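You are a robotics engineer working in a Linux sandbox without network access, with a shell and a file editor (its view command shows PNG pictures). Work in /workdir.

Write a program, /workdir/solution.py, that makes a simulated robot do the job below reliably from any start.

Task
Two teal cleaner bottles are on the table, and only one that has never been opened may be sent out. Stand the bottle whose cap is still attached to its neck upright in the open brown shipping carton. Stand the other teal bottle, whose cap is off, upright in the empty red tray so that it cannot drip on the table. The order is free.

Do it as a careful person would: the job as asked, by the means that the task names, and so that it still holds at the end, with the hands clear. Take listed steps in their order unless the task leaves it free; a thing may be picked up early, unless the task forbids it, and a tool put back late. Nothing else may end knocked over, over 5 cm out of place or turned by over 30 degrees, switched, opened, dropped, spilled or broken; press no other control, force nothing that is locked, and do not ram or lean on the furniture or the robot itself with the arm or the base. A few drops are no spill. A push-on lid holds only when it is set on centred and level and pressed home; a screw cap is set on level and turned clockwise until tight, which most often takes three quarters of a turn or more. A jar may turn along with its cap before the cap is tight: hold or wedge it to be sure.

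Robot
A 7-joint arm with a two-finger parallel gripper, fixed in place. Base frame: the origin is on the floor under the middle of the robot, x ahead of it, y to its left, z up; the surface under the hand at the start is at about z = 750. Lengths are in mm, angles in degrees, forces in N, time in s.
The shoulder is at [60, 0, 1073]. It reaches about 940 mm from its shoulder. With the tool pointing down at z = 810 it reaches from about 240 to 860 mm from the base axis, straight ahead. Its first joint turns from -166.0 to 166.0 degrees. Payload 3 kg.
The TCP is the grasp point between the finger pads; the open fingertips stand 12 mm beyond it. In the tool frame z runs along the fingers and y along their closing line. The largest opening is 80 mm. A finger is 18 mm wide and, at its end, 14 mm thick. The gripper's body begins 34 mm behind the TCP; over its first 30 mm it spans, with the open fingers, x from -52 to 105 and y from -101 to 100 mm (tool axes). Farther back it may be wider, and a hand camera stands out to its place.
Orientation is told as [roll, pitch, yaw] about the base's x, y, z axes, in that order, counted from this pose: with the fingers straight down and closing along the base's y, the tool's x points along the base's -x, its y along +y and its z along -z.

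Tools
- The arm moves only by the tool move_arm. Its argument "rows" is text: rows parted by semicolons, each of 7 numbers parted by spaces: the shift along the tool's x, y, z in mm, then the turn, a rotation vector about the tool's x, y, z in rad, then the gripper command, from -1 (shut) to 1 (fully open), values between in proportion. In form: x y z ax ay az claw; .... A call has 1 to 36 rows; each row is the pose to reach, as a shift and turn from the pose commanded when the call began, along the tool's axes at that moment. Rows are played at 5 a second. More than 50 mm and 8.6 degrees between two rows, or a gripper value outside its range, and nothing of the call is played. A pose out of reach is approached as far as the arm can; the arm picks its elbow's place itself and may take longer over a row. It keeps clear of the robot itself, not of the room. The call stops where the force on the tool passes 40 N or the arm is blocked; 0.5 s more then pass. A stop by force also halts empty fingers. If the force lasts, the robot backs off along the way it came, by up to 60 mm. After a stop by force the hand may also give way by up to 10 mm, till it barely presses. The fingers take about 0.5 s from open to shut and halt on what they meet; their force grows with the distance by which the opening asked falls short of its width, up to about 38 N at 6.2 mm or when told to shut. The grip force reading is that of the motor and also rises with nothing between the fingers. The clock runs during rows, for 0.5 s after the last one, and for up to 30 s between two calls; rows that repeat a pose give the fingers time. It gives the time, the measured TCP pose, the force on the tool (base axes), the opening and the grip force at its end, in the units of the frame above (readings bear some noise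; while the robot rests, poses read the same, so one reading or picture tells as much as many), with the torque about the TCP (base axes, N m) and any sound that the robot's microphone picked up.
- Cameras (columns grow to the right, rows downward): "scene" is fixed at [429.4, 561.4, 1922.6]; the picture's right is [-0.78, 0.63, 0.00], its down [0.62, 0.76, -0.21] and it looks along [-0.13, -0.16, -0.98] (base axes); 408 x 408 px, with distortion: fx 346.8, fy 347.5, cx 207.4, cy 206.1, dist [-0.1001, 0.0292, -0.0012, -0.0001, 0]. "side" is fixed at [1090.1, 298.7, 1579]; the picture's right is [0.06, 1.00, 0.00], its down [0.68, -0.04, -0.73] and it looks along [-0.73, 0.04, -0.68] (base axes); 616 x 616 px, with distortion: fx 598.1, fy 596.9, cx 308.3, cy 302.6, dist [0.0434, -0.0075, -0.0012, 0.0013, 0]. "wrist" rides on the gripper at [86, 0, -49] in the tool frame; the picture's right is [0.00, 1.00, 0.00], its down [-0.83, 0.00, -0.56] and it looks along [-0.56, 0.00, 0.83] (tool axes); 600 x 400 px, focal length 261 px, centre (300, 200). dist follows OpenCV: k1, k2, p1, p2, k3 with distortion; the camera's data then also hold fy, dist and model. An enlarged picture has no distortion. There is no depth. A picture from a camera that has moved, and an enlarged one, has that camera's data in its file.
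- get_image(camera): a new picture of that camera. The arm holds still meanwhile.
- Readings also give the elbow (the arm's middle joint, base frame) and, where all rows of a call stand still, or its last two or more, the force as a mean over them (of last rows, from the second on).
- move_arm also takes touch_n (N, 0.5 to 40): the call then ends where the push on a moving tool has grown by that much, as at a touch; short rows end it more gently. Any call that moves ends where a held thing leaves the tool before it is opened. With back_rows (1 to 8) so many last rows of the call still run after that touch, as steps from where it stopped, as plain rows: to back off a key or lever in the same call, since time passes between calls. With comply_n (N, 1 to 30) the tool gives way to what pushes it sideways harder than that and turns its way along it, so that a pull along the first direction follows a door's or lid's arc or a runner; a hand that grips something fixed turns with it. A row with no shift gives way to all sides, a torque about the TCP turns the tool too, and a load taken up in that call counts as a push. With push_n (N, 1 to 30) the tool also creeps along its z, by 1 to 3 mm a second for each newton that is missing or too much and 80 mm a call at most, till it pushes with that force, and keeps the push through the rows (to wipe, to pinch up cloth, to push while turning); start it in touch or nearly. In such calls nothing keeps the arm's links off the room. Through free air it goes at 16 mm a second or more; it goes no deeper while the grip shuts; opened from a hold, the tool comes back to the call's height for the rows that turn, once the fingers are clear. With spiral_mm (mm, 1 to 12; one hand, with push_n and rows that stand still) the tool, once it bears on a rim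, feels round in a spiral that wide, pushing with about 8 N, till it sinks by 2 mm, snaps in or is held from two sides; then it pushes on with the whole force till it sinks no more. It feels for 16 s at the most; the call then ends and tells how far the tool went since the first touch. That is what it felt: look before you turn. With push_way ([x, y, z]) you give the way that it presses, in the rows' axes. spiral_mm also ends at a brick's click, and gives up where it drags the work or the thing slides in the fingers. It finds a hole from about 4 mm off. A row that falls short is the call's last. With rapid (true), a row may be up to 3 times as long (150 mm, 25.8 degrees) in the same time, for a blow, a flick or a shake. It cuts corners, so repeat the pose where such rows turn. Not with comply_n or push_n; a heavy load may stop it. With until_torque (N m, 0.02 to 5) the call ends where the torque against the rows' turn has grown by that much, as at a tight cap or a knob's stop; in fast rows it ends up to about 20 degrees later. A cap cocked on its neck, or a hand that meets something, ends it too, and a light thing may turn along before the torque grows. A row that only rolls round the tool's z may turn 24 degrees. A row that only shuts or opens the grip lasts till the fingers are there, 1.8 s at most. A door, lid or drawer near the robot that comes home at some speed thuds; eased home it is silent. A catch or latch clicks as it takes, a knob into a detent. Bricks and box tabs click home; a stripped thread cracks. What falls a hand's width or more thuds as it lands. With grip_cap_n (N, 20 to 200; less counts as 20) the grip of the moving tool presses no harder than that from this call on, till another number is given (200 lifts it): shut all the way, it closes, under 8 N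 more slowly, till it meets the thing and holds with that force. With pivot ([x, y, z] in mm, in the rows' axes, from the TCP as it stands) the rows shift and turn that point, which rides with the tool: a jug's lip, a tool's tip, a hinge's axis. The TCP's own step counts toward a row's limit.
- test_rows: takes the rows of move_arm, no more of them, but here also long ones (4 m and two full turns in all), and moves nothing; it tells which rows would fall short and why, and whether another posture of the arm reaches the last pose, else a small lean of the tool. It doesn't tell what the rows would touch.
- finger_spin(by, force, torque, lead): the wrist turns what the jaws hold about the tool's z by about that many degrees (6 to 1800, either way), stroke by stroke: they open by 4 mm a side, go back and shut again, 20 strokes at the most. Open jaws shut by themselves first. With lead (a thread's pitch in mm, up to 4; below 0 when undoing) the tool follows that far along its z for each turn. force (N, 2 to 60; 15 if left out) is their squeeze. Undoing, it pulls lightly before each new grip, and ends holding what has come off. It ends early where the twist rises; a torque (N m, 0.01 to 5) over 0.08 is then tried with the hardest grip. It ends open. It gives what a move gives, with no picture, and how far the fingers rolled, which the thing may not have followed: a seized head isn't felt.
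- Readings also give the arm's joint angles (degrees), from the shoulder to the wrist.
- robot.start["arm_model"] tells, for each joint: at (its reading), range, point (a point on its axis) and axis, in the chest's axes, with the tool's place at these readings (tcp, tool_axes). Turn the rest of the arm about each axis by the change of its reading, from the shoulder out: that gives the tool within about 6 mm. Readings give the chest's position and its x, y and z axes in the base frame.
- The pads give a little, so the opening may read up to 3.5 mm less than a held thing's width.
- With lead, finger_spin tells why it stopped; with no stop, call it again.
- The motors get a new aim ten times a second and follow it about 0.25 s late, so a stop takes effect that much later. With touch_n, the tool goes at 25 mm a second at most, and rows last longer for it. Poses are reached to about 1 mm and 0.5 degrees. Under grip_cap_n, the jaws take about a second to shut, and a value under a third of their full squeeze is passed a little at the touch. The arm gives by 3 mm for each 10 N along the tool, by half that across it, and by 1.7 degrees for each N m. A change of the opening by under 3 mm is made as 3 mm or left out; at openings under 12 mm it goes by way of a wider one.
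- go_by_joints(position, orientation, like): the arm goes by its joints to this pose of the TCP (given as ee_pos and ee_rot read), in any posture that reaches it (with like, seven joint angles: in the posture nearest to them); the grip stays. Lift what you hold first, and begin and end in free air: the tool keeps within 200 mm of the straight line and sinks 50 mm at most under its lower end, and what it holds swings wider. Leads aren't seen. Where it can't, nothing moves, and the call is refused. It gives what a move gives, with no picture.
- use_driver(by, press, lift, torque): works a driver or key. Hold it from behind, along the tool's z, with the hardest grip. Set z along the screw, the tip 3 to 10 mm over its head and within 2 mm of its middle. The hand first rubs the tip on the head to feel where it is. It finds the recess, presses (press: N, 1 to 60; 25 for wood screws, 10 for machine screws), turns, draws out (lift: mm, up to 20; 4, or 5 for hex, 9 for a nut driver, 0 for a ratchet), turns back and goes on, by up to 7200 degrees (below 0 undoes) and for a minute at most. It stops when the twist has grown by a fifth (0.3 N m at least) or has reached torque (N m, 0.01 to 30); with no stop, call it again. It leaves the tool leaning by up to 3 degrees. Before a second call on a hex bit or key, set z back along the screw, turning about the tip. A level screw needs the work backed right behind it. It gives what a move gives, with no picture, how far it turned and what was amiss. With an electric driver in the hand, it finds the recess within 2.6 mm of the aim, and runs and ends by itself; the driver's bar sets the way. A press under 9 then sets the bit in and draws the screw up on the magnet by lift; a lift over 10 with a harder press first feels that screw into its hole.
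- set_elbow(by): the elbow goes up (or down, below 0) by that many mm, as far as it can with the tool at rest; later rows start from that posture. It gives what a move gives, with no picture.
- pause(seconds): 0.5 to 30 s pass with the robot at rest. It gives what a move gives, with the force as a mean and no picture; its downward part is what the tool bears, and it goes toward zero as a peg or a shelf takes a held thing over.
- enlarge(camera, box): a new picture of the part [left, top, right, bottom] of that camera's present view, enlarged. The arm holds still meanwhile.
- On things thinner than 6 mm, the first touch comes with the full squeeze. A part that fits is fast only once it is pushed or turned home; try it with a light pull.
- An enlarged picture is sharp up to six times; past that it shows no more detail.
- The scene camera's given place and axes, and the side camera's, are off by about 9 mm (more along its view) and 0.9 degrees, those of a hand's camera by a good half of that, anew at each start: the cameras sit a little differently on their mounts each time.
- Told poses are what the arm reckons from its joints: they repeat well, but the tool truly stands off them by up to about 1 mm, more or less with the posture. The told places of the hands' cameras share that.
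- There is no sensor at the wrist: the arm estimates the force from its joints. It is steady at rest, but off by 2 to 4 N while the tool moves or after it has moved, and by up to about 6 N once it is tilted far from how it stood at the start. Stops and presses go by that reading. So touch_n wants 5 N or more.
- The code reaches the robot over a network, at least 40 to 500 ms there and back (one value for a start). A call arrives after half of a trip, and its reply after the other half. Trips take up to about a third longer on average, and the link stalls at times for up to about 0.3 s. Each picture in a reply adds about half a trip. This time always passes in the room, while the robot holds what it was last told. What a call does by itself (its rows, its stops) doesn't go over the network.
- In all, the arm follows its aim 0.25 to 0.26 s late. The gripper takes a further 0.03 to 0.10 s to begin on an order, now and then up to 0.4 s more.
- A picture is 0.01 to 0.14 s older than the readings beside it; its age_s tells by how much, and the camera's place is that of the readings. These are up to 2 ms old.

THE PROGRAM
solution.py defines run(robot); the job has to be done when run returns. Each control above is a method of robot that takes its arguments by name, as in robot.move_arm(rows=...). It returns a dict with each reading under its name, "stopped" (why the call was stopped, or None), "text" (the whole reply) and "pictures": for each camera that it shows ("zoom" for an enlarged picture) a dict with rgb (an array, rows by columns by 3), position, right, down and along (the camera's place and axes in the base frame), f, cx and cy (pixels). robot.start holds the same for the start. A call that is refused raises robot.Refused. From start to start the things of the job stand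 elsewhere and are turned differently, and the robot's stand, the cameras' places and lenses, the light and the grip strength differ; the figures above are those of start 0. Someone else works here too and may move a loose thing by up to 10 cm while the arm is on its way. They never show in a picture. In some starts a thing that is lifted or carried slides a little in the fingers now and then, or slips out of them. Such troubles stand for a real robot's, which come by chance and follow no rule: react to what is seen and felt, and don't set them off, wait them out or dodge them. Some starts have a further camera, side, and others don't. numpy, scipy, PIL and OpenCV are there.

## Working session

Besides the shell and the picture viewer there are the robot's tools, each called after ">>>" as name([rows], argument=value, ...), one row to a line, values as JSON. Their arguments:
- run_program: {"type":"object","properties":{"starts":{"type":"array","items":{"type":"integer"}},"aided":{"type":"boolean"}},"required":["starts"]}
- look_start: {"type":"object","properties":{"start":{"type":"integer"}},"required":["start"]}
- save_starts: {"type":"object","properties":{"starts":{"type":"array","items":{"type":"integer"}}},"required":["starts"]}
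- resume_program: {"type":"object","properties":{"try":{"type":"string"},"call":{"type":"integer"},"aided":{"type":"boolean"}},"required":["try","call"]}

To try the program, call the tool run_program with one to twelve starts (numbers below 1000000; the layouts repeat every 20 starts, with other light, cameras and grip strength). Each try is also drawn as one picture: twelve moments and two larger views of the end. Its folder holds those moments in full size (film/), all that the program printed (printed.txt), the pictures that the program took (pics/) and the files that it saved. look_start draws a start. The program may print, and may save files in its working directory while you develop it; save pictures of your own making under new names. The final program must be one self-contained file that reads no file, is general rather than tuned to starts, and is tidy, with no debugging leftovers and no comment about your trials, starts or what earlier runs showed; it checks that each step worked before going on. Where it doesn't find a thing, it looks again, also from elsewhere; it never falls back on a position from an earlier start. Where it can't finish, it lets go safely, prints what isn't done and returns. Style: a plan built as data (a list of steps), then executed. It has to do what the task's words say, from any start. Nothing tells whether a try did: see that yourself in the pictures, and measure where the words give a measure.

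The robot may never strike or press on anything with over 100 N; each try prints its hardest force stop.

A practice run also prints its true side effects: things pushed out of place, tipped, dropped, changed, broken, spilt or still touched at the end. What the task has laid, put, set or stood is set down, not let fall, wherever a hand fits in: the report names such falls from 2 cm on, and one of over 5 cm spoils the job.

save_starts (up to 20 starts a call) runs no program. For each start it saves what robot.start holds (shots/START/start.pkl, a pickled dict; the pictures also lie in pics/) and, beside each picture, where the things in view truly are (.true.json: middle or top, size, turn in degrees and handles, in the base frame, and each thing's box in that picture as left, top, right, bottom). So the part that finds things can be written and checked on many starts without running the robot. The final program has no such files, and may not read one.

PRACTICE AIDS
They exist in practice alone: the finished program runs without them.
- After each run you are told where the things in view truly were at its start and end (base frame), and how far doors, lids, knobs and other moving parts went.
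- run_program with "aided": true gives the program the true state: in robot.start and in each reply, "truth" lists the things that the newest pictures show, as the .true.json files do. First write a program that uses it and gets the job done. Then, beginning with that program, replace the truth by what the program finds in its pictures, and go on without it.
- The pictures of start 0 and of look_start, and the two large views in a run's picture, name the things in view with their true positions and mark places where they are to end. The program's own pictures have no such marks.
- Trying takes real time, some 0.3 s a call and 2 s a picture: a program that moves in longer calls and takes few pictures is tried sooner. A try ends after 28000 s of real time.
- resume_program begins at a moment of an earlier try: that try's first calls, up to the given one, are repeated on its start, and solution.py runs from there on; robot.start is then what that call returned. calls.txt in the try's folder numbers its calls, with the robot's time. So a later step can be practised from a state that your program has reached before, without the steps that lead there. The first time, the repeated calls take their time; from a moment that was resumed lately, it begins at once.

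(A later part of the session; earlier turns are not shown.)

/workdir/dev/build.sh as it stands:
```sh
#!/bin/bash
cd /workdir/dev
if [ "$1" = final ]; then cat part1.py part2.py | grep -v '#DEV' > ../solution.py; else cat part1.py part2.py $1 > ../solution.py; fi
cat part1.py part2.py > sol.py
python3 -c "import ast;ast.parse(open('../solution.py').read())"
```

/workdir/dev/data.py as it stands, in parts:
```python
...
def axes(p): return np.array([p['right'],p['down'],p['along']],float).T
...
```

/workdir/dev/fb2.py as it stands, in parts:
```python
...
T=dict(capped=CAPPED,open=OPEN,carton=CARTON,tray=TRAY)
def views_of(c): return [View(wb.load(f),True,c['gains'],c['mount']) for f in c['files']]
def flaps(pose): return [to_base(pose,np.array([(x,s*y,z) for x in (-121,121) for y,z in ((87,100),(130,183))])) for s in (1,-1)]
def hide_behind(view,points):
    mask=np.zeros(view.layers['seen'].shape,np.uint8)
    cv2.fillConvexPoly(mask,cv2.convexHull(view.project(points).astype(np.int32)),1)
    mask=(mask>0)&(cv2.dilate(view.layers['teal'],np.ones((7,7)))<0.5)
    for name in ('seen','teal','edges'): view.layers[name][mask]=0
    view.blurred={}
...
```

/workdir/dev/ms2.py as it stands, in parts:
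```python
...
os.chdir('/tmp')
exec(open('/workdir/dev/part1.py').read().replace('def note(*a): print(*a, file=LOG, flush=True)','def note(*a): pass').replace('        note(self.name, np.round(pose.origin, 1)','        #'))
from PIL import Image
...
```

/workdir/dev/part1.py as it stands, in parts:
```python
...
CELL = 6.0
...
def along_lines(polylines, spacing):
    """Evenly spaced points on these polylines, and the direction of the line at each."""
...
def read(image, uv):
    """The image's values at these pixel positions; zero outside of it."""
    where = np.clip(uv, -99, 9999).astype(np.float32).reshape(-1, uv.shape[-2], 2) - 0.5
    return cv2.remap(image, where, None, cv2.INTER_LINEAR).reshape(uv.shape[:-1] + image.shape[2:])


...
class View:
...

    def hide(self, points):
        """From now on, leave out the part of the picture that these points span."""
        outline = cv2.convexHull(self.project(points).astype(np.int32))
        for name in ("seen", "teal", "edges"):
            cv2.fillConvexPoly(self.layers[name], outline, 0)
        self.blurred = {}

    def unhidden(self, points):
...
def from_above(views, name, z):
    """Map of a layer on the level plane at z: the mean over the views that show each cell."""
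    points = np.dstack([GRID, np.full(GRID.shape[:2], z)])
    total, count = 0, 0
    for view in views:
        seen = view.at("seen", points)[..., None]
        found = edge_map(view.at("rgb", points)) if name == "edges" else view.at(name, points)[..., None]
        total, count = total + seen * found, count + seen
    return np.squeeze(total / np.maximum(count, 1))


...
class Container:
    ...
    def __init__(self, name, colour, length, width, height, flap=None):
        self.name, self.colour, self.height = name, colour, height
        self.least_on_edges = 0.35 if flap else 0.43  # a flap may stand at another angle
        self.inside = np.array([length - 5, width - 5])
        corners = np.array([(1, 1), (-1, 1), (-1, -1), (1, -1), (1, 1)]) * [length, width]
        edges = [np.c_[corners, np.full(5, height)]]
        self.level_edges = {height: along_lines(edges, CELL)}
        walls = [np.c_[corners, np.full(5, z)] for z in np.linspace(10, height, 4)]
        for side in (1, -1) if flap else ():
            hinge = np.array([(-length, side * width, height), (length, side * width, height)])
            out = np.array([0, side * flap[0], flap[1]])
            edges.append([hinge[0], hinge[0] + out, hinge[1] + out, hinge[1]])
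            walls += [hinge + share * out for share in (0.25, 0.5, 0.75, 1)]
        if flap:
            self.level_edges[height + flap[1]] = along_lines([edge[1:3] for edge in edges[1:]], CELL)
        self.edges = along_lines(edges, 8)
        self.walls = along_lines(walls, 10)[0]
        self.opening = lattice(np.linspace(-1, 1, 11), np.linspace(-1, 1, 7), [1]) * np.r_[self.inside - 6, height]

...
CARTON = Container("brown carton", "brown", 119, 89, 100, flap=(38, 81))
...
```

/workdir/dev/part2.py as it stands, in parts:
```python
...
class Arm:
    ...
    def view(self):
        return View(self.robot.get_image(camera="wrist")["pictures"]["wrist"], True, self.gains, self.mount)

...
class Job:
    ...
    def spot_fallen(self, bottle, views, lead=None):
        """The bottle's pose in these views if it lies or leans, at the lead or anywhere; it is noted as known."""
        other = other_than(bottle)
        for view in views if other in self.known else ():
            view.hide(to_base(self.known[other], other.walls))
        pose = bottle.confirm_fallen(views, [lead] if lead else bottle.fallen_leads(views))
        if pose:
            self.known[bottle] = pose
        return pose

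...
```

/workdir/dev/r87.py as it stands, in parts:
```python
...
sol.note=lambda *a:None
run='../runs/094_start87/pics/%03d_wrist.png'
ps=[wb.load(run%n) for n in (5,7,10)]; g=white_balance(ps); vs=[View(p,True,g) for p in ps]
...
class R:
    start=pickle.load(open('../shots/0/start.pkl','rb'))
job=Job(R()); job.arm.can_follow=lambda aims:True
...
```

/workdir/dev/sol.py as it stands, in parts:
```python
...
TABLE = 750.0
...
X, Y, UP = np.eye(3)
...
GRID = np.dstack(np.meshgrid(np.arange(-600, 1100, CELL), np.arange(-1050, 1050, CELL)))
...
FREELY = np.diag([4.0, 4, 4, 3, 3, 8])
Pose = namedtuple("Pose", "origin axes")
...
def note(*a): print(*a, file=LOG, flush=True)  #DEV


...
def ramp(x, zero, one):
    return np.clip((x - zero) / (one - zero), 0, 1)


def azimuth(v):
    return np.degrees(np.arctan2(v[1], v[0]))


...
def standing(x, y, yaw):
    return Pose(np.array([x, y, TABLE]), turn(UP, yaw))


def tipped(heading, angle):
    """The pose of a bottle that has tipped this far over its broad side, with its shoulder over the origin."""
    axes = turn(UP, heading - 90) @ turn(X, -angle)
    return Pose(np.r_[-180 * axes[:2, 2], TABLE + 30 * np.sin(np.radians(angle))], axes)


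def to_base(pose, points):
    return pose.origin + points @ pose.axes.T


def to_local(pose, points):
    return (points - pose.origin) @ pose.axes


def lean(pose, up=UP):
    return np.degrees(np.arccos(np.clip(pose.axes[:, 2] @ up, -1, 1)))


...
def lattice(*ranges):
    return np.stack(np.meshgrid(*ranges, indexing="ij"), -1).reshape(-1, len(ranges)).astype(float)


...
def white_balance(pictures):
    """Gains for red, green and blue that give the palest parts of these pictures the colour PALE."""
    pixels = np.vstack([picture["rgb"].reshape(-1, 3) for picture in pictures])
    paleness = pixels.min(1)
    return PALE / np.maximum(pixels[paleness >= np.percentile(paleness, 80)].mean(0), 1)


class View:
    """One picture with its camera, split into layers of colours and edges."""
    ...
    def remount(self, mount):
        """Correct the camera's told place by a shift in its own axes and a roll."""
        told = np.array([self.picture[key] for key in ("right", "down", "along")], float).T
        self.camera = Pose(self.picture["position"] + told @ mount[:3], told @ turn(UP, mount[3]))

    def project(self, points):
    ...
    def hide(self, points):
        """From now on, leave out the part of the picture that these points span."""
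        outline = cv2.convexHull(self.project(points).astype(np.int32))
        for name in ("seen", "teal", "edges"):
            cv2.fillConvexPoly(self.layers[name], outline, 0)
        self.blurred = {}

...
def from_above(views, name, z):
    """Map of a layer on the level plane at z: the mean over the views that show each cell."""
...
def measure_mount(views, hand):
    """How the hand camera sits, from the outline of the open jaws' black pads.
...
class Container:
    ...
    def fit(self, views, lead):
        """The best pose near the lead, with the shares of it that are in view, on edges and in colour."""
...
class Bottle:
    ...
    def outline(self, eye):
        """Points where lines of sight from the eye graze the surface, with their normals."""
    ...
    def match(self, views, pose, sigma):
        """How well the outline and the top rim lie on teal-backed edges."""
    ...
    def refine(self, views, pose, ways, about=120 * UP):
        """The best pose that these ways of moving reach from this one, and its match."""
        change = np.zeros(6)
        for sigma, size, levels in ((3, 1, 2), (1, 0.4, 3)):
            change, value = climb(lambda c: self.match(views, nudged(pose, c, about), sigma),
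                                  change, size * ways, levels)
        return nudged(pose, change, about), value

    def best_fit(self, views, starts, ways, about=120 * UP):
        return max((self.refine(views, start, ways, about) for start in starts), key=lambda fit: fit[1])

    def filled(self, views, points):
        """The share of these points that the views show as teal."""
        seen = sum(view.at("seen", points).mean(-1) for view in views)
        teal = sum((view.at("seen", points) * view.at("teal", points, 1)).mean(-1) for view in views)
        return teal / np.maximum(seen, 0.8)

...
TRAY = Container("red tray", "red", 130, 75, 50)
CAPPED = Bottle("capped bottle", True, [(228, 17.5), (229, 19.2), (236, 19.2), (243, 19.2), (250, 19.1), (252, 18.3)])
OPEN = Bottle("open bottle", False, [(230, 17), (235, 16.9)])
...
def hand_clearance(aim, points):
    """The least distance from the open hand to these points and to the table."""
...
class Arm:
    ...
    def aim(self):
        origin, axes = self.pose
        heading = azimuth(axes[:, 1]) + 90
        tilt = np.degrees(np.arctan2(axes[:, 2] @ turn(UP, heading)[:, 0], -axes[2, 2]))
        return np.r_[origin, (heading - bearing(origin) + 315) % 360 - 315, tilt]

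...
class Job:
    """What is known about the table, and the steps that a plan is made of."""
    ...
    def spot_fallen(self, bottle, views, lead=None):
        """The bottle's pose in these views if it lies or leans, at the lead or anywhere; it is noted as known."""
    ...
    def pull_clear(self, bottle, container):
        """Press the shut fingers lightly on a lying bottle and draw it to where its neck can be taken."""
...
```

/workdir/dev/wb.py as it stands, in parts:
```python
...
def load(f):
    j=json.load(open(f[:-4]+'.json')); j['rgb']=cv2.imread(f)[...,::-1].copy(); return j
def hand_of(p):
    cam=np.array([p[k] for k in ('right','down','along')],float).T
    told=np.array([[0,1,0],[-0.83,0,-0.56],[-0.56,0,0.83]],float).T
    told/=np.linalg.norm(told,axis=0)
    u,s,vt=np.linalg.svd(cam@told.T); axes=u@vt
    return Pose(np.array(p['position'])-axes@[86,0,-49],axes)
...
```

```bash
cd /workdir/dev; cat > fb3.py <<'EOF'
import pickle,numpy as np,cv2
from fb2 import *
keep,R=pickle.load(open('fallen2.pkl','rb'))
def d(p,q):
    p,q=Pose(*p),Pose(*q); return max(np.linalg.norm(to_base(p,z*UP)-to_base(q,z*UP)) for z in (0,230))
rules={'old':lambda r:max(r['old'],key=lambda f:f[1]),'old+fill':lambda r:max(r['old'],key=lambda f:f[1]+f[2]),
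 'flap':lambda r:max(r['flap'],key=lambda f:f[1]),'flap+fill':lambda r:max(r['flap'],key=lambda f:f[1]+f[2]),'flap+2fill':lambda r:max(r['flap'],key=lambda f:f[1]+2*f[2])}
if __name__=='__main__':
  for i,(c,r) in enumerate(zip(keep,R)):
    if not r['old'] or not r['flap']: continue
    picks={k:f(r) for k,f in rules.items()}
    o=picks['old']
    if o[1]<0.55 and picks['flap'][1]<0.55: continue
    diff=max(d(o[0],p[0]) for p in picks.values())
    print(i,c['run'][8:],len(c['files']),c['bottle'][0],'*' if diff>15 else ' ',' | '.join('%d,%d v%.2f f%.2f d%d'%(azimuth(Pose(*p[0]).axes[:,2]),lean(Pose(*p[0])),p[1],p[2],d(o[0],p[0])) for p in ([o] if diff<=15 else [picks[k] for k in ('old','old+fill','flap','flap+fill')])))
EOF
python3 fb3.py
```

```text
0 032_start9 3 o   34,88 v0.88 f0.93 d0
1 032_start9 3 o   34,86 v0.88 f0.93 d0
2 038_start3 3 c   45,85 v1.17 f0.99 d0
3 038_start3 3 c   47,88 v1.21 f0.99 d0
4 038_start3 3 c   47,89 v1.20 f0.99 d0
5 040_start3 3 c   96,91 v1.30 f0.94 d0
6 040_start3 3 c   96,91 v1.33 f0.93 d0
7 040_start3 3 c   97,94 v1.21 f0.85 d0
8 040_start3 3 c   96,89 v1.26 f0.93 d0
9 041_start3 3 c   96,90 v1.34 f0.94 d0
10 041_start3 3 c   97,91 v1.36 f0.93 d0
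11 041_start3 3 c   96,90 v1.29 f0.93 d0
12 042_start3 3 c   96,91 v1.23 f0.92 d0
13 042_start3 3 c   97,91 v1.32 f0.93 d0
14 042_start3 3 c   97,91 v1.30 f0.93 d0
15 043_start3 3 c   97,92 v1.32 f0.93 d0
16 044_start3 3 c   96,88 v1.19 f0.91 d0
17 044_start3 3 c   97,90 v1.31 f0.94 d0
18 045_start1 3 o   -16,94 v0.86 f0.90 d0
19 045_start1 3 o   -17,88 v0.98 f0.94 d0
20 046_start5 3 o   -40,89 v1.25 f0.94 d0
21 046_start5 3 o   -39,89 v1.27 f0.94 d0
22 046_start5 3 o   -37,94 v2.19 f0.84 d0
23 047_start6 3 o   -60,91 v1.14 f0.87 d0
24 047_start6 3 o   -59,91 v1.14 f0.87 d0
25 047_start6 3 o   -15,93 v1.06 f0.88 d0
26 047_start6 3 o   -14,90 v1.07 f0.89 d0
27 047_start6 3 o   -12,92 v1.06 f0.88 d0
28 047_start6 3 o   -12,93 v1.08 f0.88 d0
29 047_start6 3 o   -11,91 v1.04 f0.87 d0
30 047_start6 3 o   -11,91 v1.18 f0.70 d0
31 047_start6 3 o   -15,97 v1.06 f0.87 d0
32 048_start9 3 o   34,85 v0.89 f0.93 d0
33 048_start9 3 o   34,87 v0.92 f0.93 d0
34 048_start9 3 o   34,85 v0.93 f0.92 d0
35 048_start9 3 o   31,88 v1.01 f0.91 d0
36 052_start1 3 o   -16,94 v0.89 f0.90 d0
37 052_start1 3 o   -17,91 v0.97 f0.95 d0
38 053_start5 3 o   -40,88 v1.23 f0.94 d0
39 053_start5 3 o   -41,87 v1.85 f0.94 d0
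40 053_start5 3 c   -62,85 v1.51 f0.90 d0
41 053_start5 3 c   -63,89 v1.24 f0.89 d0
42 053_start5 3 c   -63,89 v1.22 f0.89 d0
43 053_start5 3 c   -64,87 v1.27 f0.89 d0
44 054_start9 3 o   34,87 v0.95 f0.93 d0
45 054_start9 3 o   31,87 v0.99 f0.94 d0
46 055_start11 3 o   -26,88 v1.07 f0.91 d0
47 055_start11 3 o   -26,87 v1.11 f0.89 d0
48 055_start11 3 o   -26,88 v1.09 f0.91 d0
49 055_start11 3 o   -25,88 v1.09 f0.90 d0
50 057_start19 3 c * -55,84 v0.87 f0.86 d0 | -55,84 v0.87 f0.86 d0 | -162,88 v1.23 f0.71 d337 | -162,88 v1.23 f0.71 d337
51 057_start19 3 c   23,51 v0.75 f0.22 d0
52 057_start19 3 c   23,50 v0.77 f0.22 d0
53 057_start19 3 c   23,51 v0.79 f0.22 d0
54 057_start19 3 c   24,49 v0.70 f0.21 d0
55 062_start9 3 o   61,90 v0.92 f0.95 d0
56 062_start9 3 o   61,91 v0.97 f0.95 d0
57 063_start35 3 c   36,87 v0.95 f0.90 d0
58 063_start35 3 c   37,88 v0.96 f0.90 d0
59 063_start35 3 c   37,87 v0.95 f0.88 d0
60 063_start35 3 c   35,89 v0.96 f0.92 d0
61 064_start21 3 o * -133,83 v1.53 f0.81 d0 | -135,90 v1.51 f0.86 d22 | -133,83 v1.53 f0.81 d0 | -135,90 v1.51 f0.86 d22
62 064_start21 3 o   -134,81 v1.60 f0.81 d0
63 064_start21 3 o   -136,87 v1.36 f0.87 d0
64 064_start21 3 o   -136,88 v1.38 f0.87 d0
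65 067_start11 3 o   -26,93 v1.09 f0.90 d0
66 067_start11 3 o   -26,87 v1.09 f0.89 d0
67 067_start11 3 o   -24,89 v1.16 f0.92 d0
68 067_start11 3 o   -21,91 v1.27 f0.90 d0
69 067_start11 3 o   -21,88 v1.31 f0.89 d0
70 070_start11 3 o   -26,88 v1.08 f0.91 d0
71 070_start11 3 o   -26,87 v1.07 f0.91 d0
72 070_start11 3 o   -20,89 v1.29 f0.92 d0
73 071_start11 3 o   -26,88 v1.09 f0.90 d0
74 071_start11 3 o   -21,89 v1.33 f0.91 d0
75 072_start12 3 o   -3,88 v1.08 f0.96 d0
76 072_start12 3 o   35,81 v0.61 f0.13 d0
77 072_start12 5 o   -4,73 v0.69 f0.15 d0
78 072_start12 3 o * 119,37 v0.59 f0.14 d0 | 119,37 v0.59 f0.14 d0 | 113,33 v0.56 f0.13 d24 | 113,33 v0.56 f0.13 d24
79 072_start12 5 o * 0,76 v0.72 f0.14 d0 | 0,76 v0.72 f0.14 d0 | 0,76 v0.72 f0.14 d0 | 0,76 v0.72 f0.14 d0
80 072_start12 3 o * 110,69 v0.62 f0.07 d0 | 101,28 v0.60 f0.08 d394 | 109,71 v0.65 f0.07 d7 | 109,71 v0.65 f0.07 d7
81 072_start12 5 o   0,76 v0.68 f0.12 d0
82 073_start35 3 c   36,87 v0.96 f0.89 d0
83 073_start35 3 c   36,88 v0.95 f0.92 d0
84 073_start35 3 c   36,90 v0.94 f0.93 d0
85 074_start9 3 o   61,90 v0.94 f0.95 d0
86 074_start9 3 o   61,92 v0.95 f0.95 d0
87 074_start9 3 o   78,92 v1.04 f0.94 d0
88 075_start21 3 o   -133,81 v1.62 f0.81 d0
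89 077_start3 3 c   44,60 v0.97 f0.70 d0
90 077_start3 3 c * 44,60 v0.96 f0.70 d0 | 46,69 v0.82 f0.92 d21 | 44,60 v0.96 f0.70 d0 | 46,69 v0.82 f0.92 d21
91 077_start3 5 c   40,87 v1.56 f0.93 d0
92 077_start3 3 c   40,87 v1.19 f0.98 d0
93 077_start3 3 c   36,88 v0.99 f0.95 d0
94 078_start12 3 o   32,87 v1.09 f0.94 d0
95 078_start12 3 o   32,86 v1.13 f0.94 d0
96 078_start12 3 o   31,87 v1.14 f0.95 d0
97 078_start12 3 o   28,87 v1.17 f0.94 d0
98 078_start12 3 o * 34,67 v0.56 f0.09 d0 | 47,69 v0.50 f0.21 d49 | 34,67 v0.56 f0.09 d0 | 47,69 v0.50 f0.21 d49
99 078_start12 3 o * -4,97 v0.56 f0.22 d0 | -4,97 v0.56 f0.22 d0 | -4,97 v0.56 f0.22 d0 | -4,97 v0.56 f0.22 d0
101 078_start12 3 o   59,102 v0.61 f0.31 d0
102 078_start12 3 o   39,78 v0.67 f0.10 d0
103 078_start12 3 o * 139,76 v0.78 f0.08 d0 | 52,99 v0.61 f0.28 d277 | 139,76 v0.78 f0.08 d0 | 52,99 v0.61 f0.28 d277
104 078_start12 3 o   48,63 v0.58 f0.11 d0
105 078_start12 3 o   140,74 v0.66 f0.08 d0
106 078_start12 3 o * 36,79 v0.60 f0.08 d0 | 47,64 v0.60 f0.12 d173 | 36,79 v0.60 f0.08 d0 | 47,64 v0.60 f0.12 d173
107 078_start12 3 o   48,94 v0.58 f0.21 d0
108 078_start12 3 o   49,60 v0.64 f0.11 d0
109 078_start12 3 o   139,76 v0.91 f0.15 d0
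110 078_start12 3 o   38,79 v0.62 f0.10 d0
111 078_start12 3 o * 139,76 v0.75 f0.08 d0 | 139,76 v0.75 f0.08 d0 | 139,76 v0.75 f0.08 d0 | 139,76 v0.75 f0.08 d0
112 078_start12 3 o   47,63 v0.57 f0.10 d0
113 078_start12 3 o   53,98 v0.63 f0.34 d0
114 079_start53 3 o   96,91 v1.03 f0.92 d0
115 079_start53 3 o   96,91 v1.02 f0.92 d0
116 079_start53 3 o   96,90 v1.01 f0.91 d0
117 079_start72 3 o   17,93 v0.77 f0.90 d0
118 082_start53 3 o   96,90 v0.99 f0.91 d0
119 082_start53 3 o   96,91 v1.01 f0.92 d0
120 082_start53 3 o   92,90 v1.23 f0.93 d0
121 093_start1035 3 c   3,91 v0.87 f0.89 d0
122 093_start1035 3 c * 0,91 v0.80 f0.87 d0 | 0,91 v0.80 f0.87 d0 | 4,92 v0.86 f0.89 d18 | 4,92 v0.86 f0.89 d18
123 093_start1035 3 c   0,93 v0.87 f0.93 d0
124 094_start87 3 o * 10,85 v0.66 f0.54 d0 | 138,72 v0.60 f0.62 d298 | 9,96 v0.77 f0.78 d26 | 9,96 v0.77 f0.78 d26
125 094_start87 5 o * -144,87 v0.74 f0.45 d0 | 94,81 v0.65 f0.56 d332 | -156,96 v1.00 f0.44 d53 | 11,86 v0.93 f0.62 d235
126 094_start87 3 o   10,85 v0.54 f0.42 d0
127 094_start87 5 o * -144,88 v0.71 f0.46 d0 | 92,76 v0.67 f0.54 d330 | 11,83 v0.96 f0.62 d234 | 11,83 v0.96 f0.62 d234
```

```bash
cd /workdir/dev; cat > fb4.py <<'EOF'
import sys
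from fb3 import *
rows=[]
for i in map(int,sys.argv[1:]):
    c,r=keep[i],R[i]; V=views_of(c); b=T[c['bottle']]; ims=[]
    for v in V[:3]:
        im=v.picture['rgb'][...,::-1].copy()
        for k,col in (('old',(0,0,255)),('flap+fill',(0,255,255))):
            p=Pose(*rules[k](r)[0]); pts,_=b.outline(to_local(p,v.camera.origin))
            for u in v.project(to_base(p,np.vstack([pts,b.rings[-1]]))): cv2.circle(im,tuple(map(int,np.clip(u,-99,999))),1,col,-1)
        cv2.putText(im,str(i),(5,20),0,0.7,(255,0,0),2); ims.append(im)
    rows.append(np.hstack(ims))
cv2.imwrite('../view/fb.png',np.vstack(rows))
EOF
python3 fb4.py 50 51 89
```

```text
(no output)
```

View /workdir/view/fb.png

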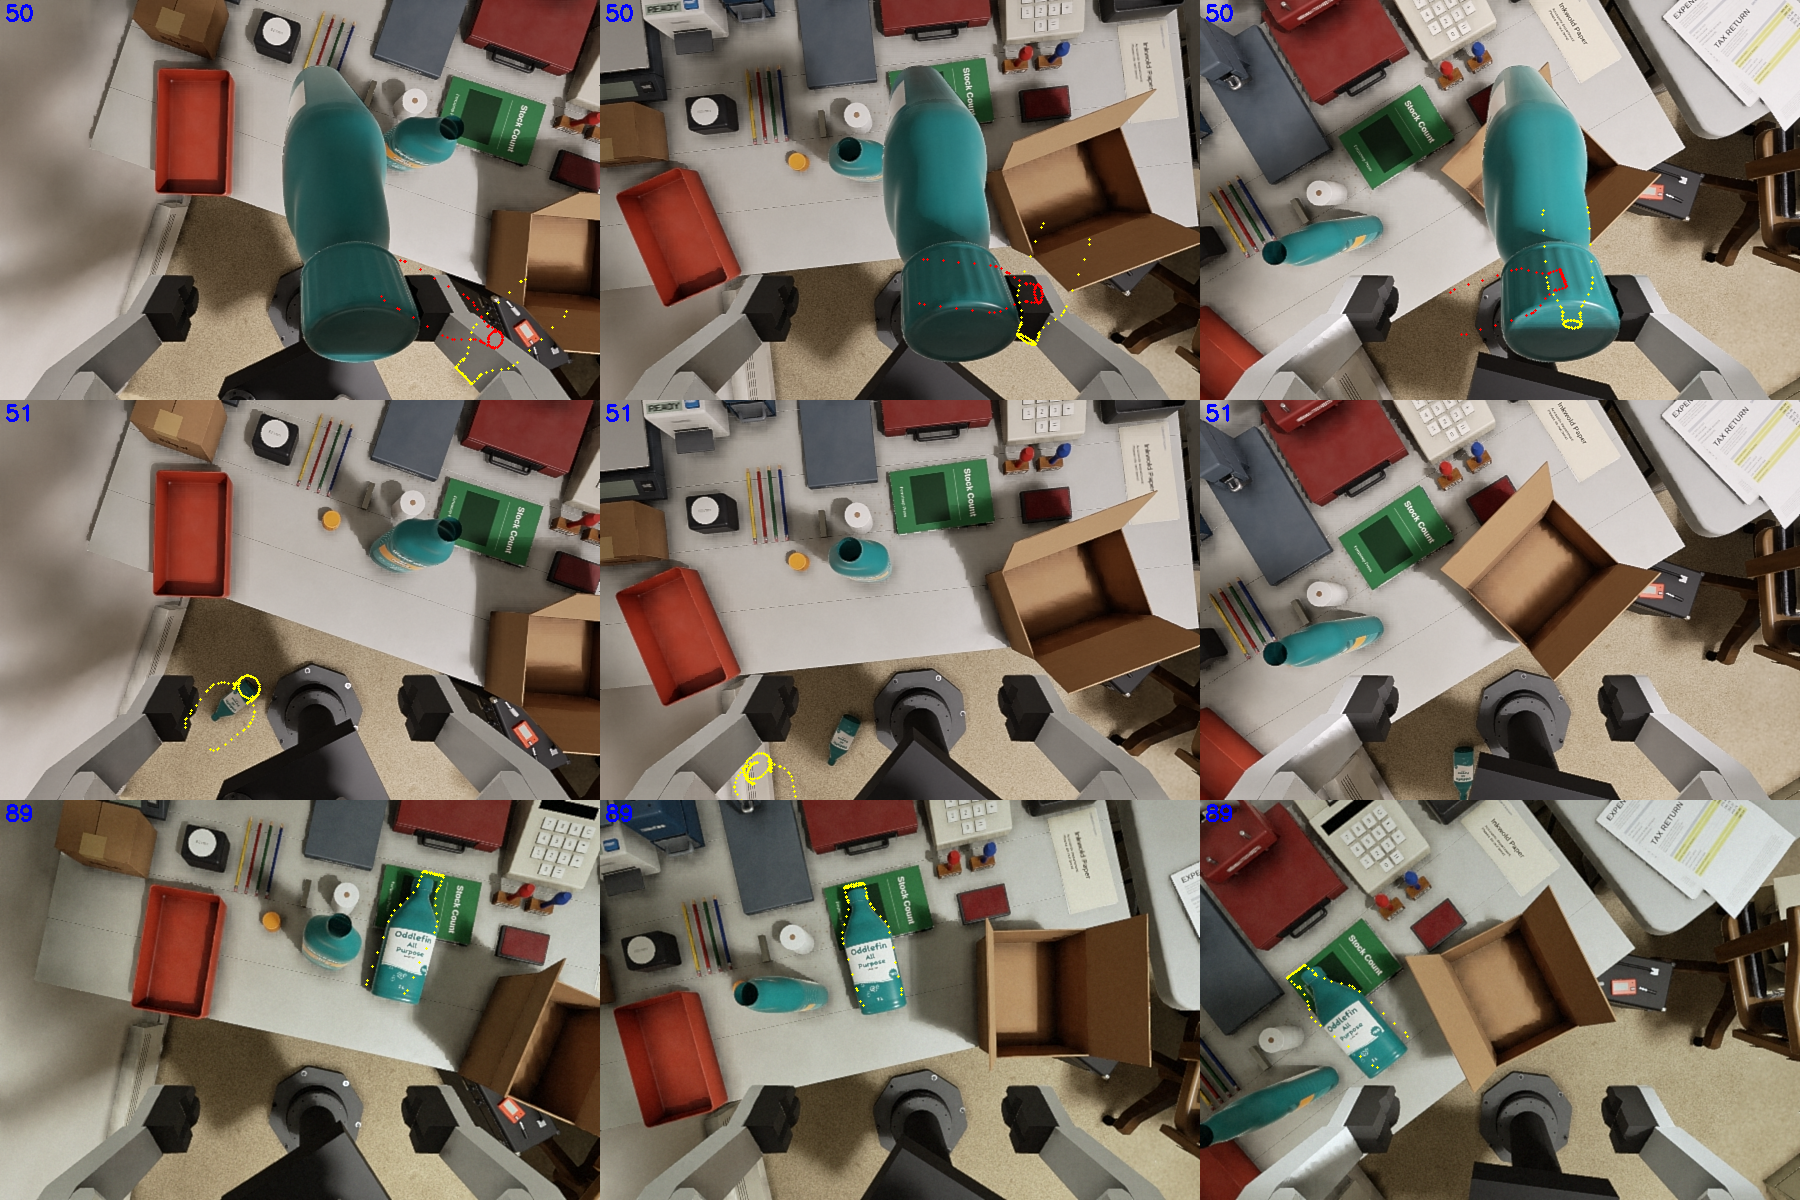

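```bash
cd /workdir/dev; cat > fb5.py <<'EOF'
from fb2 import *
keep,R=pickle.load(open('fallen2.pkl','rb'))
def leads_new(self,views,mode):
    teal = np.maximum(from_above(views, "teal", TABLE + 50), from_above(views, "teal", TABLE + 150))
    spots = GRID[::2, ::2][(teal > 0.2)[::2, ::2]][:10000]
    shifts, out = np.c_[spots, np.zeros(len(spots))], {}
    for angle in (30,50,70,88):
        L=[]
        for heading in range(0,360,12):
            pose = tipped(heading, angle)
            fill = self.filled(views, shifts[:, None] + to_base(pose, self.unlabelled))
            for k in np.argsort(-fill)[:3]:
                p=Pose(pose.origin + shifts[k], pose.axes)
                L.append((p,self.match(views,p,4),fill[k]))
        out[angle]=L
    return out
def run(i):
    c=keep[i]; b=T[c['bottle']]; ok='open' if c['bottle']=='capped' else 'capped'
    V=views_of(c)
    for v in V:
        v.hide(to_base(Pose(*c['known'][ok]),T[ok].walls))
        if 'carton' in c['known']:
            for f in flaps(Pose(*c['known']['carton'])): hide_behind(v,f)
    L=leads_new(b,V,0); res={}; cache={}
    def ref(l):
        if id(l) not in cache:
            p,val=b.refine(V,l[0],FREELY); cache[id(l)]=(tuple(p),float(val),float(b.filled(V,to_base(p,b.unlabelled))))
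        return cache[id(l)]
    allL=sum(L.values(),[])
    res['top8']=[ref(l) for l in sorted(allL,key=lambda l:-l[1])[:8]]
    res['top8f']=[ref(l) for l in sorted(allL,key=lambda l:-l[1]-l[2])[:8]]
    res['each3']=[ref(l) for a in L for l in sorted(L[a],key=lambda l:-l[1])[:3]]
    res['each3f']=[ref(l) for a in L for l in sorted(L[a],key=lambda l:-l[1]-l[2])[:3]]
    return res
if __name__=='__main__':
    idx=[0,2,7,18,22,25,30,35,39,40,46,55,57,61,62,68,75,87,88,89,90,91,93,94,114,117,120,121,122,123,124,125,126,127]
    cv2.setNumThreads(1)
    with Pool(2) as p: Q=p.map(run,idx,1)
    for i,q in zip(idx,Q):
        print(i,' | '.join('%s %d,%d v%.2f f%.2f'%(k,azimuth(Pose(*p[0]).axes[:,2]),lean(Pose(*p[0])),p[1],p[2]) for k in q for p in [max(q[k],key=lambda f:f[1]+f[2])]))
EOF
time python3 fb5.py
```

```text
0 top8 34,88 v0.88 f0.93 | top8f 34,88 v0.88 f0.93 | each3 34,85 v0.88 f0.92 | each3f 34,85 v0.88 f0.92
2 top8 45,85 v1.17 f0.99 | top8f 45,85 v1.17 f0.99 | each3 45,85 v1.17 f0.99 | each3f 45,85 v1.17 f0.99
7 top8 97,94 v1.21 f0.85 | top8f 97,94 v1.21 f0.85 | each3 97,95 v1.23 f0.85 | each3f 97,95 v1.23 f0.85
18 top8 -16,94 v0.86 f0.90 | top8f -16,94 v0.86 f0.90 | each3 -16,94 v0.86 f0.90 | each3f -16,94 v0.86 f0.90
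22 top8 -39,90 v2.18 f0.91 | top8f -38,93 v2.24 f0.87 | each3 -39,90 v2.14 f0.90 | each3f -39,90 v2.18 f0.91
25 top8 -15,93 v1.06 f0.88 | top8f -15,92 v1.07 f0.88 | each3 -15,93 v1.06 f0.88 | each3f -15,93 v1.06 f0.88
30 top8 -11,91 v1.18 f0.70 | top8f -11,90 v1.11 f0.66 | each3 -11,91 v1.18 f0.70 | each3f -11,90 v1.11 f0.66
35 top8 30,88 v1.01 f0.93 | top8f 30,88 v1.01 f0.93 | each3 31,89 v1.00 f0.94 | each3f 31,86 v1.01 f0.93
39 top8 -41,87 v1.85 f0.94 | top8f -41,87 v1.85 f0.94 | each3 -41,87 v1.85 f0.94 | each3f -41,87 v1.85 f0.94
40 top8 -62,85 v1.51 f0.90 | top8f -62,85 v1.51 f0.90 | each3 -62,87 v1.53 f0.92 | each3f -62,87 v1.53 f0.92
46 top8 -26,88 v1.07 f0.91 | top8f -26,88 v1.07 f0.91 | each3 -26,88 v1.07 f0.91 | each3f -26,88 v1.07 f0.91
55 top8 61,90 v0.92 f0.95 | top8f 61,90 v0.92 f0.95 | each3 61,90 v0.92 f0.95 | each3f 61,90 v0.92 f0.95
57 top8 36,87 v0.95 f0.90 | top8f 36,87 v0.95 f0.90 | each3 36,87 v0.95 f0.90 | each3f 36,87 v0.95 f0.90
61 top8 -135,90 v1.51 f0.86 | top8f -133,83 v1.53 f0.81 | each3 -134,86 v1.61 f0.82 | each3f -134,86 v1.61 f0.82
62 top8 -134,81 v1.60 f0.81 | top8f -134,81 v1.60 f0.81 | each3 -135,86 v1.63 f0.84 | each3f -135,86 v1.63 f0.84
68 top8 -21,91 v1.27 f0.90 | top8f -21,91 v1.27 f0.90 | each3 -21,91 v1.27 f0.90 | each3f -21,91 v1.27 f0.90
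75 top8 -3,88 v1.08 f0.96 | top8f -4,88 v1.10 f0.96 | each3 -3,88 v1.08 f0.96 | each3f -3,88 v1.08 f0.96
87 top8 78,92 v1.04 f0.94 | top8f 78,92 v1.04 f0.94 | each3 79,92 v0.99 f0.94 | each3f 79,92 v0.99 f0.94
88 top8 -133,81 v1.62 f0.81 | top8f -133,81 v1.62 f0.81 | each3 -134,86 v1.67 f0.83 | each3f -134,86 v1.67 f0.83
89 top8 44,60 v0.97 f0.70 | top8f 43,74 v0.83 f0.86 | each3 44,60 v0.97 f0.70 | each3f 44,60 v0.97 f0.70
90 top8 46,69 v0.82 f0.92 | top8f 46,69 v0.82 f0.92 | each3 45,60 v0.96 f0.71 | each3f 46,69 v0.82 f0.92
91 top8 40,87 v1.56 f0.93 | top8f 40,87 v1.56 f0.93 | each3 40,87 v1.56 f0.93 | each3f 40,87 v1.56 f0.93
93 top8 36,88 v0.99 f0.95 | top8f 39,91 v1.16 f0.98 | each3 36,88 v0.99 f0.95 | each3f 36,88 v0.99 f0.95
94 top8 32,87 v1.09 f0.94 | top8f 32,87 v1.09 f0.94 | each3 32,86 v1.08 f0.94 | each3f 32,86 v1.08 f0.94
114 top8 96,91 v1.03 f0.92 | top8f 96,91 v1.03 f0.92 | each3 96,91 v1.03 f0.92 | each3f 96,91 v1.03 f0.92
117 top8 16,92 v0.76 f0.90 | top8f 16,92 v0.76 f0.90 | each3 16,92 v0.76 f0.90 | each3f 16,92 v0.76 f0.90
120 top8 92,90 v1.23 f0.93 | top8f 92,90 v1.23 f0.93 | each3 91,90 v1.24 f0.93 | each3f 91,91 v1.22 f0.93
121 top8 3,92 v0.89 f0.90 | top8f 3,92 v0.89 f0.90 | each3 2,89 v0.85 f0.89 | each3f 2,89 v0.85 f0.89
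122 top8 4,92 v0.86 f0.89 | top8f 4,92 v0.86 f0.89 | each3 1,92 v0.84 f0.88 | each3f 4,92 v0.86 f0.89
123 top8 0,93 v0.87 f0.93 | top8f 0,93 v0.85 f0.93 | each3 0,93 v0.87 f0.93 | each3f 0,93 v0.87 f0.93
124 top8 9,96 v0.77 f0.78 | top8f 9,96 v0.77 f0.78 | each3 9,96 v0.77 f0.78 | each3f 9,96 v0.77 f0.78
125 top8 11,86 v0.93 f0.62 | top8f 11,86 v0.93 f0.62 | each3 11,86 v0.93 f0.62 | each3f 11,86 v0.93 f0.62
126 top8 8,89 v0.79 f0.62 | top8f 8,89 v0.79 f0.62 | each3 8,89 v0.79 f0.62 | each3f 8,89 v0.79 f0.62
127 top8 11,83 v0.96 f0.62 | top8f 11,83 v0.96 f0.62 | each3 11,86 v0.92 f0.62 | each3f 11,83 v0.96 f0.62
real	1m19.097s
user	2m26.852s
sys	0m0.638s
```

```bash
cd /workdir/dev; python3 - <<'EOF'
def sub(f,a,b):
    s=open(f).read(); assert s.count(a)==1,(f,a,s.count(a)); open(f,'w').write(s.replace(a,b))
sub('part1.py','''    def hide(self, points):
        """From now on, leave out the part of the picture that these points span."""
        outline = cv2.convexHull(self.project(points).astype(np.int32))
        for name in ("seen", "teal", "edges"):
            cv2.fillConvexPoly(self.layers[name], outline, 0)
        self.blurred = {}
''','''    def hide(self, points, keep_teal=False):
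        """From now on, leave out the part of the picture that these points span."""
        teal, outline = self.layers["teal"], cv2.convexHull(self.project(points).astype(np.int32))
        hidden = cv2.fillConvexPoly(np.zeros(teal.shape, np.uint8), outline, 1) > 0
        if keep_teal:
            hidden &= cv2.dilate(teal, np.ones((7, 7))) < 0.5
        for name in ("seen", "teal", "edges"):
            self.layers[name][hidden] = 0
        self.blurred = {}
''')
sub('part1.py','''        if flap:
            self.level_edges[height + flap[1]] = along_lines([edge[1:3] for edge in edges[1:]], CELL)
''','''        self.flaps = np.array(edges[1:])
        if flap:
            self.level_edges[height + flap[1]] = along_lines(self.flaps[:, 1:3], CELL)
''')
sub('part2.py','''        for view in views if other in self.known else ():
            view.hide(to_base(self.known[other], other.walls))
''','''        for view in views:
            if other in self.known:
                view.hide(to_base(self.known[other], other.walls))
            for flap in to_base(self.known[CARTON], CARTON.flaps) if CARTON in self.known else ():
                view.hide(flap, keep_teal=True)
''')
EOF
sed -n 492,512p part1.py; sed -n 552,585p part2.py
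```

```text
            pose = tipped(heading, angle)
            fill = self.filled(views, shifts[:, None] + to_base(pose, self.unlabelled))
            for shift in shifts[np.argsort(-fill)[:3]]:
                leads.append(Pose(pose.origin + shift, pose.axes))
        return sorted(leads, key=lambda lead: -self.match(views, lead, 4))[:8]

    def confirm_fallen(self, views, leads):
        """The best pose near these leads, or None unless the views show a bottle lying or leaning there."""
        if not leads:
            return None
        pose, value = self.best_fit(views, leads, FREELY)
        note("fallen", np.round(to_base(pose, 124 * UP)), round(lean(pose)), round(azimuth(pose.axes[:, 2])), round(value, 2), "fill %.2f" % self.filled(views, to_base(pose, self.unlabelled)))  #DEV
        upright = [standing(*to_base(pose, z * UP)[:2], azimuth(pose.axes[:, 0])) for z in (120, 220)]
        note("  upright", round(self.best_fit(views, upright, ON_TABLE)[1], 2))  #DEV
        if lean(pose) < 8 or self.filled(views, to_base(pose, self.unlabelled)) < 0.4:
            return None
        if value < max(0.7, self.best_fit(views, upright, ON_TABLE)[1]):
            return None
        if lean(pose) > 70:
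            foot_in_air = to_base(pose, self.rings[0])[:, 2].min() - TABLE
            down = np.degrees(foot_in_air / self.top) * unit(np.cross(pose.axes[:, 2], UP))
            if all(self.find_raising(bottle, Pose(pose.origin + share * shift, pose.axes), -5) for share in (1, 0.7)):
                return shift
        raise DeadEnd(f"there is no room to draw the fallen {bottle.name} clear")

    def pull_clear(self, bottle, container):
        """Press the shut fingers lightly on a lying bottle and draw it to where its neck can be taken."""
        arm, pose = self.arm, self.known[bottle]
        shift = self.choose_pull(bottle, pose)
        points = np.vstack([self.obstacles(bottle), to_base(pose, bottle.walls)])

        def merit(aim):
            way = (shifted(aim, 100 * UP), aim, shifted(aim, shift))
            too_far = max(map(stretch, way)) - 700
            return min(4, *(hand_clearance(step, points) for step in way)) - max(too_far, 0) - aim[4] / 20

        tops = [np.r_[ring.mean(0)[:2], ring[:, 2].max() + 12] for ring in to_base(pose, bottle.rings[[3, 2, 4]])]
        postures = lattice(range(-15, -200, -20), [0, 20])
        aim = max((np.r_[top, posture] for top in tops for posture in postures), key=merit)
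        note("press", np.round(aim), round(merit(aim), 1))  #DEV
        if merit(aim) < -6:
            raise DeadEnd(f"the fallen {bottle.name} cannot be reached")
        arm.rise()
        arm.move(drawn_in(np.r_[aim[:2], 1100, aim[3:]]), within=40)
        arm.set_jaws(0, 3)
        arm.move(shifted(aim, 100 * UP), shifted(aim, 25 * UP), pace=25)
        if not arm.move(shifted(aim, -15 * UP), pace=3, touch_n=6):
            raise Setback(f"the fallen {bottle.name} is no longer where it was")
        arm.move(shifted(arm.aim, shift), pace=4, within=50, push_n=7, push_way=list(-arm.pose.axes[2]))
        self.known[bottle] = Pose(pose.origin + shift, pose.axes)
        arm.move(shifted(arm.aim, 100 * UP), within=20)
        arm.set_jaws(80, 2)

    def grasp_fallen(self, bottle, container):
        """Come down on the neck of a fallen bottle, looking on the way, and take it."""
```

```bash
cd /workdir/dev; python3 - <<'EOF'
def sub(f,a,b):
    s=open(f).read(); assert s.count(a)==1,(f,a,s.count(a)); open(f,'w').write(s.replace(a,b))
sub('part1.py','''        pose, value = self.best_fit(views, leads, FREELY)
        note("fallen"''','''        fits = [self.refine(views, lead, FREELY) for lead in leads]
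        pose, value = max(fits, key=lambda fit: fit[1] + self.filled(views, to_base(fit[0], self.unlabelled)))
        note("fallen"''')
sub('part2.py','''            return min(4, *(hand_clearance(step, points) for step in way)) - max(too_far, 0) - aim[4] / 20
''','''            awkward = aim[4] / 20 + (aim[3] < -200)
            return min(4, *(hand_clearance(step, points) for step in way)) - max(too_far, 0) - awkward
''')
sub('part2.py','lattice(range(-15, -200, -20), [0, 20])','lattice(range(-15, -300, -10), [0, 20])')
EOF
./build.sh; cat > r87b.py <<'EOF'
import sol,pickle
from sol import *
import json
def load(f):
    j=json.load(open(f[:-4]+'.json')); j['rgb']=cv2.imread(f)[...,::-1].copy(); return j
import wb
sol.note=lambda *a:print(*a) if a[0] in('fallen','press','pull?') else None
run='../runs/094_start87/pics/%03d_wrist.png'
ps=[load(run%n) for n in (5,7,10)]; g=white_balance(ps); vs=[View(p,True,g) for p in ps]
mount,c=measure_mount(vs,wb.hand_of(ps[-1]))
for v in vs: v.remount(mount)
class R:
    start=pickle.load(open('../shots/0/start.pkl','rb'))
job=Job(R()); job.arm.can_follow=lambda aims:True
job.bare=ramp(from_above(vs, "bare", TABLE) + from_above(vs, "teal", TABLE), 0, 0.7)
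job.known={CAPPED:standing(605,306,123),CARTON:standing(606,304,41),TRAY:standing(156,689,-39)}
class Stop(Exception): pass
def rise(): raise Stop
job.arm.rise=rise
for ns in ((77,79,84),(96,98,101),(103,106,108,110,113),(120,122,125),(127,129,132,134,136)):
    pose=job.spot_fallen(OPEN,[View(load(run%n),True,g,mount) for n in ns]); print(ns,pose and (to_base(pose,124*UP).round(),round(azimuth(pose.axes[:,2])),round(lean(pose))))
    if pose:
        try: job.pull_clear(OPEN,TRAY)
        except (Stop,Setback) as e: print(repr(e))
EOF
python3 r87b.py
```

```text
fallen [396. 501. 856.] 48 33 0.33 fill 0.71
(77, 79, 84) None
fallen [544. 453. 780.] 95 9 0.73 fill 0.75
(96, 98, 101) (array([544., 453., 783.]), 9, 92)
pull? [-113.  140.    0.] 9.3
pull? [-28. 178.   0.] 10.3
pull? [-35. 217.   0.] 10.7
pull? [-139.  171.    0.] 11.8
press [ 466.  441.  830. -275.    0.] 0.8
Stop()
fallen [527. 453. 796.] 84 12 0.99 fill 0.62
(103, 106, 108, 110, 113) (array([528., 453., 794.]), 12, 83)
pull? [-93. 104.   0.] 8.7
pull? [-29. 137.   0.] 9.5
pull? [-120.  134.    0.] 9.6
press [ 451.  437.  827. -285.    0.] -0.5
Stop()
fallen [540. 453. 781.] 87 10 0.82 fill 0.75
(120, 122, 125) (array([540., 453., 785.]), 10, 88)
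pull? [-116.  137.    0.] 9.2
pull? [-90. 107.   0.] 10.2
pull? [-32. 177.   0.] 10.3
pull? [-39. 216.   0.] 11.1
pull? [-142.  168.    0.] 12.5
press [ 462.  439.  824. -275.    0.] -1.0
Stop()
fallen [529. 453. 787.] 85 11 0.83 fill 0.63
(127, 129, 132, 134, 136) (array([529., 453., 793.]), 11, 86)
pull? [-91. 106.   0.] 8.7
pull? [-117.  137.    0.] 9.3
press [ 451.  438.  836. -285.    0.] 1.2
Stop()
```

>>> resume_program(try="094_start87", call=70)

```text
start 87: the program ran to its end; ended at 367 s after 107 calls; force stops 0; side effects: none; picture: runs/095_start87/film.png
truly, at the start (base frame, mm): cleaner bottle middle [441.0, 431.0, 874.0], turned 142.0 degrees; shipping carton top [605.0, 305.0, 752.0], turned 41.0 degrees; cleaner bottle middle [515.0, 506.0, 874.0], turned -33.0 degrees; outgoing post tray top [156.0, 689.0, 752.0], turned -39.0 degrees; lid middle [441.0, 431.0, 989.0], turned 142.0 degrees; shipping carton front flap middle [676.0, 225.0, 891.0], turned to 115.0 degrees (shut 0.0, open 130.0); shipping carton back flap middle [535.0, 386.0, 891.0], turned to 115.0 degrees (shut 0.0, open 130.0); shipping carton middle [605.0, 305.0, 800.0], turned 41.0 degrees
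truly, at the end (base frame, mm): cleaner bottle middle [608.0, 305.0, 877.0], turned 123.0 degrees; shipping carton top [606.0, 304.0, 752.0], turned 41.0 degrees; cleaner bottle middle [137.0, 698.0, 878.0], turned 126.0 degrees; outgoing post tray top [135.0, 700.0, 752.0], turned -37.0 degrees; lid middle [608.0, 305.0, 992.0], turned 123.0 degrees; shipping carton back flap middle [537.0, 382.0, 892.0], turned to 110.5 degrees (shut 0.0, open 130.0); shipping carton front flap middle [676.0, 223.0, 891.0], turned to 114.9 degrees (shut 0.0, open 130.0); shipping carton middle [606.0, 304.0, 800.0], turned 41.0 degrees
truly, parts that move: shipping carton front flap turns from 0 (shut) to 130 (open) degrees: 115 at the start, 114.9 to 115 on the way, 114.9 at the end; shipping carton back flap turns from 0 (shut) to 130 (open) degrees: 115 at the start, 110.2 to 115 on the way, 110.5 at the end; adding machine zero key slides from 0 (shut) to 3 (open) mm: -0 at the start, -0 to -0 on the way, -0 at the end; heavy stapler lever turns from 0 (shut) to 32 (open) degrees: -0 at the start, -0 to -0 on the way, -0 at the end; hole punch lever turns from 0 (shut) to 34 (open) degrees: -0 at the start, -0 to -0 on the way, -0 at the end; postal scale tare key slides from 0 (shut) to 3 (open) mm: -0 at the start, -0 to -0 on the way, -0 at the end
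locate: the open bottle has fallen over
grasp_fallen: the neck of the fallen open bottle cannot be reached
locate: the open bottle has fallen over
Both bottles stand where they belong.
```

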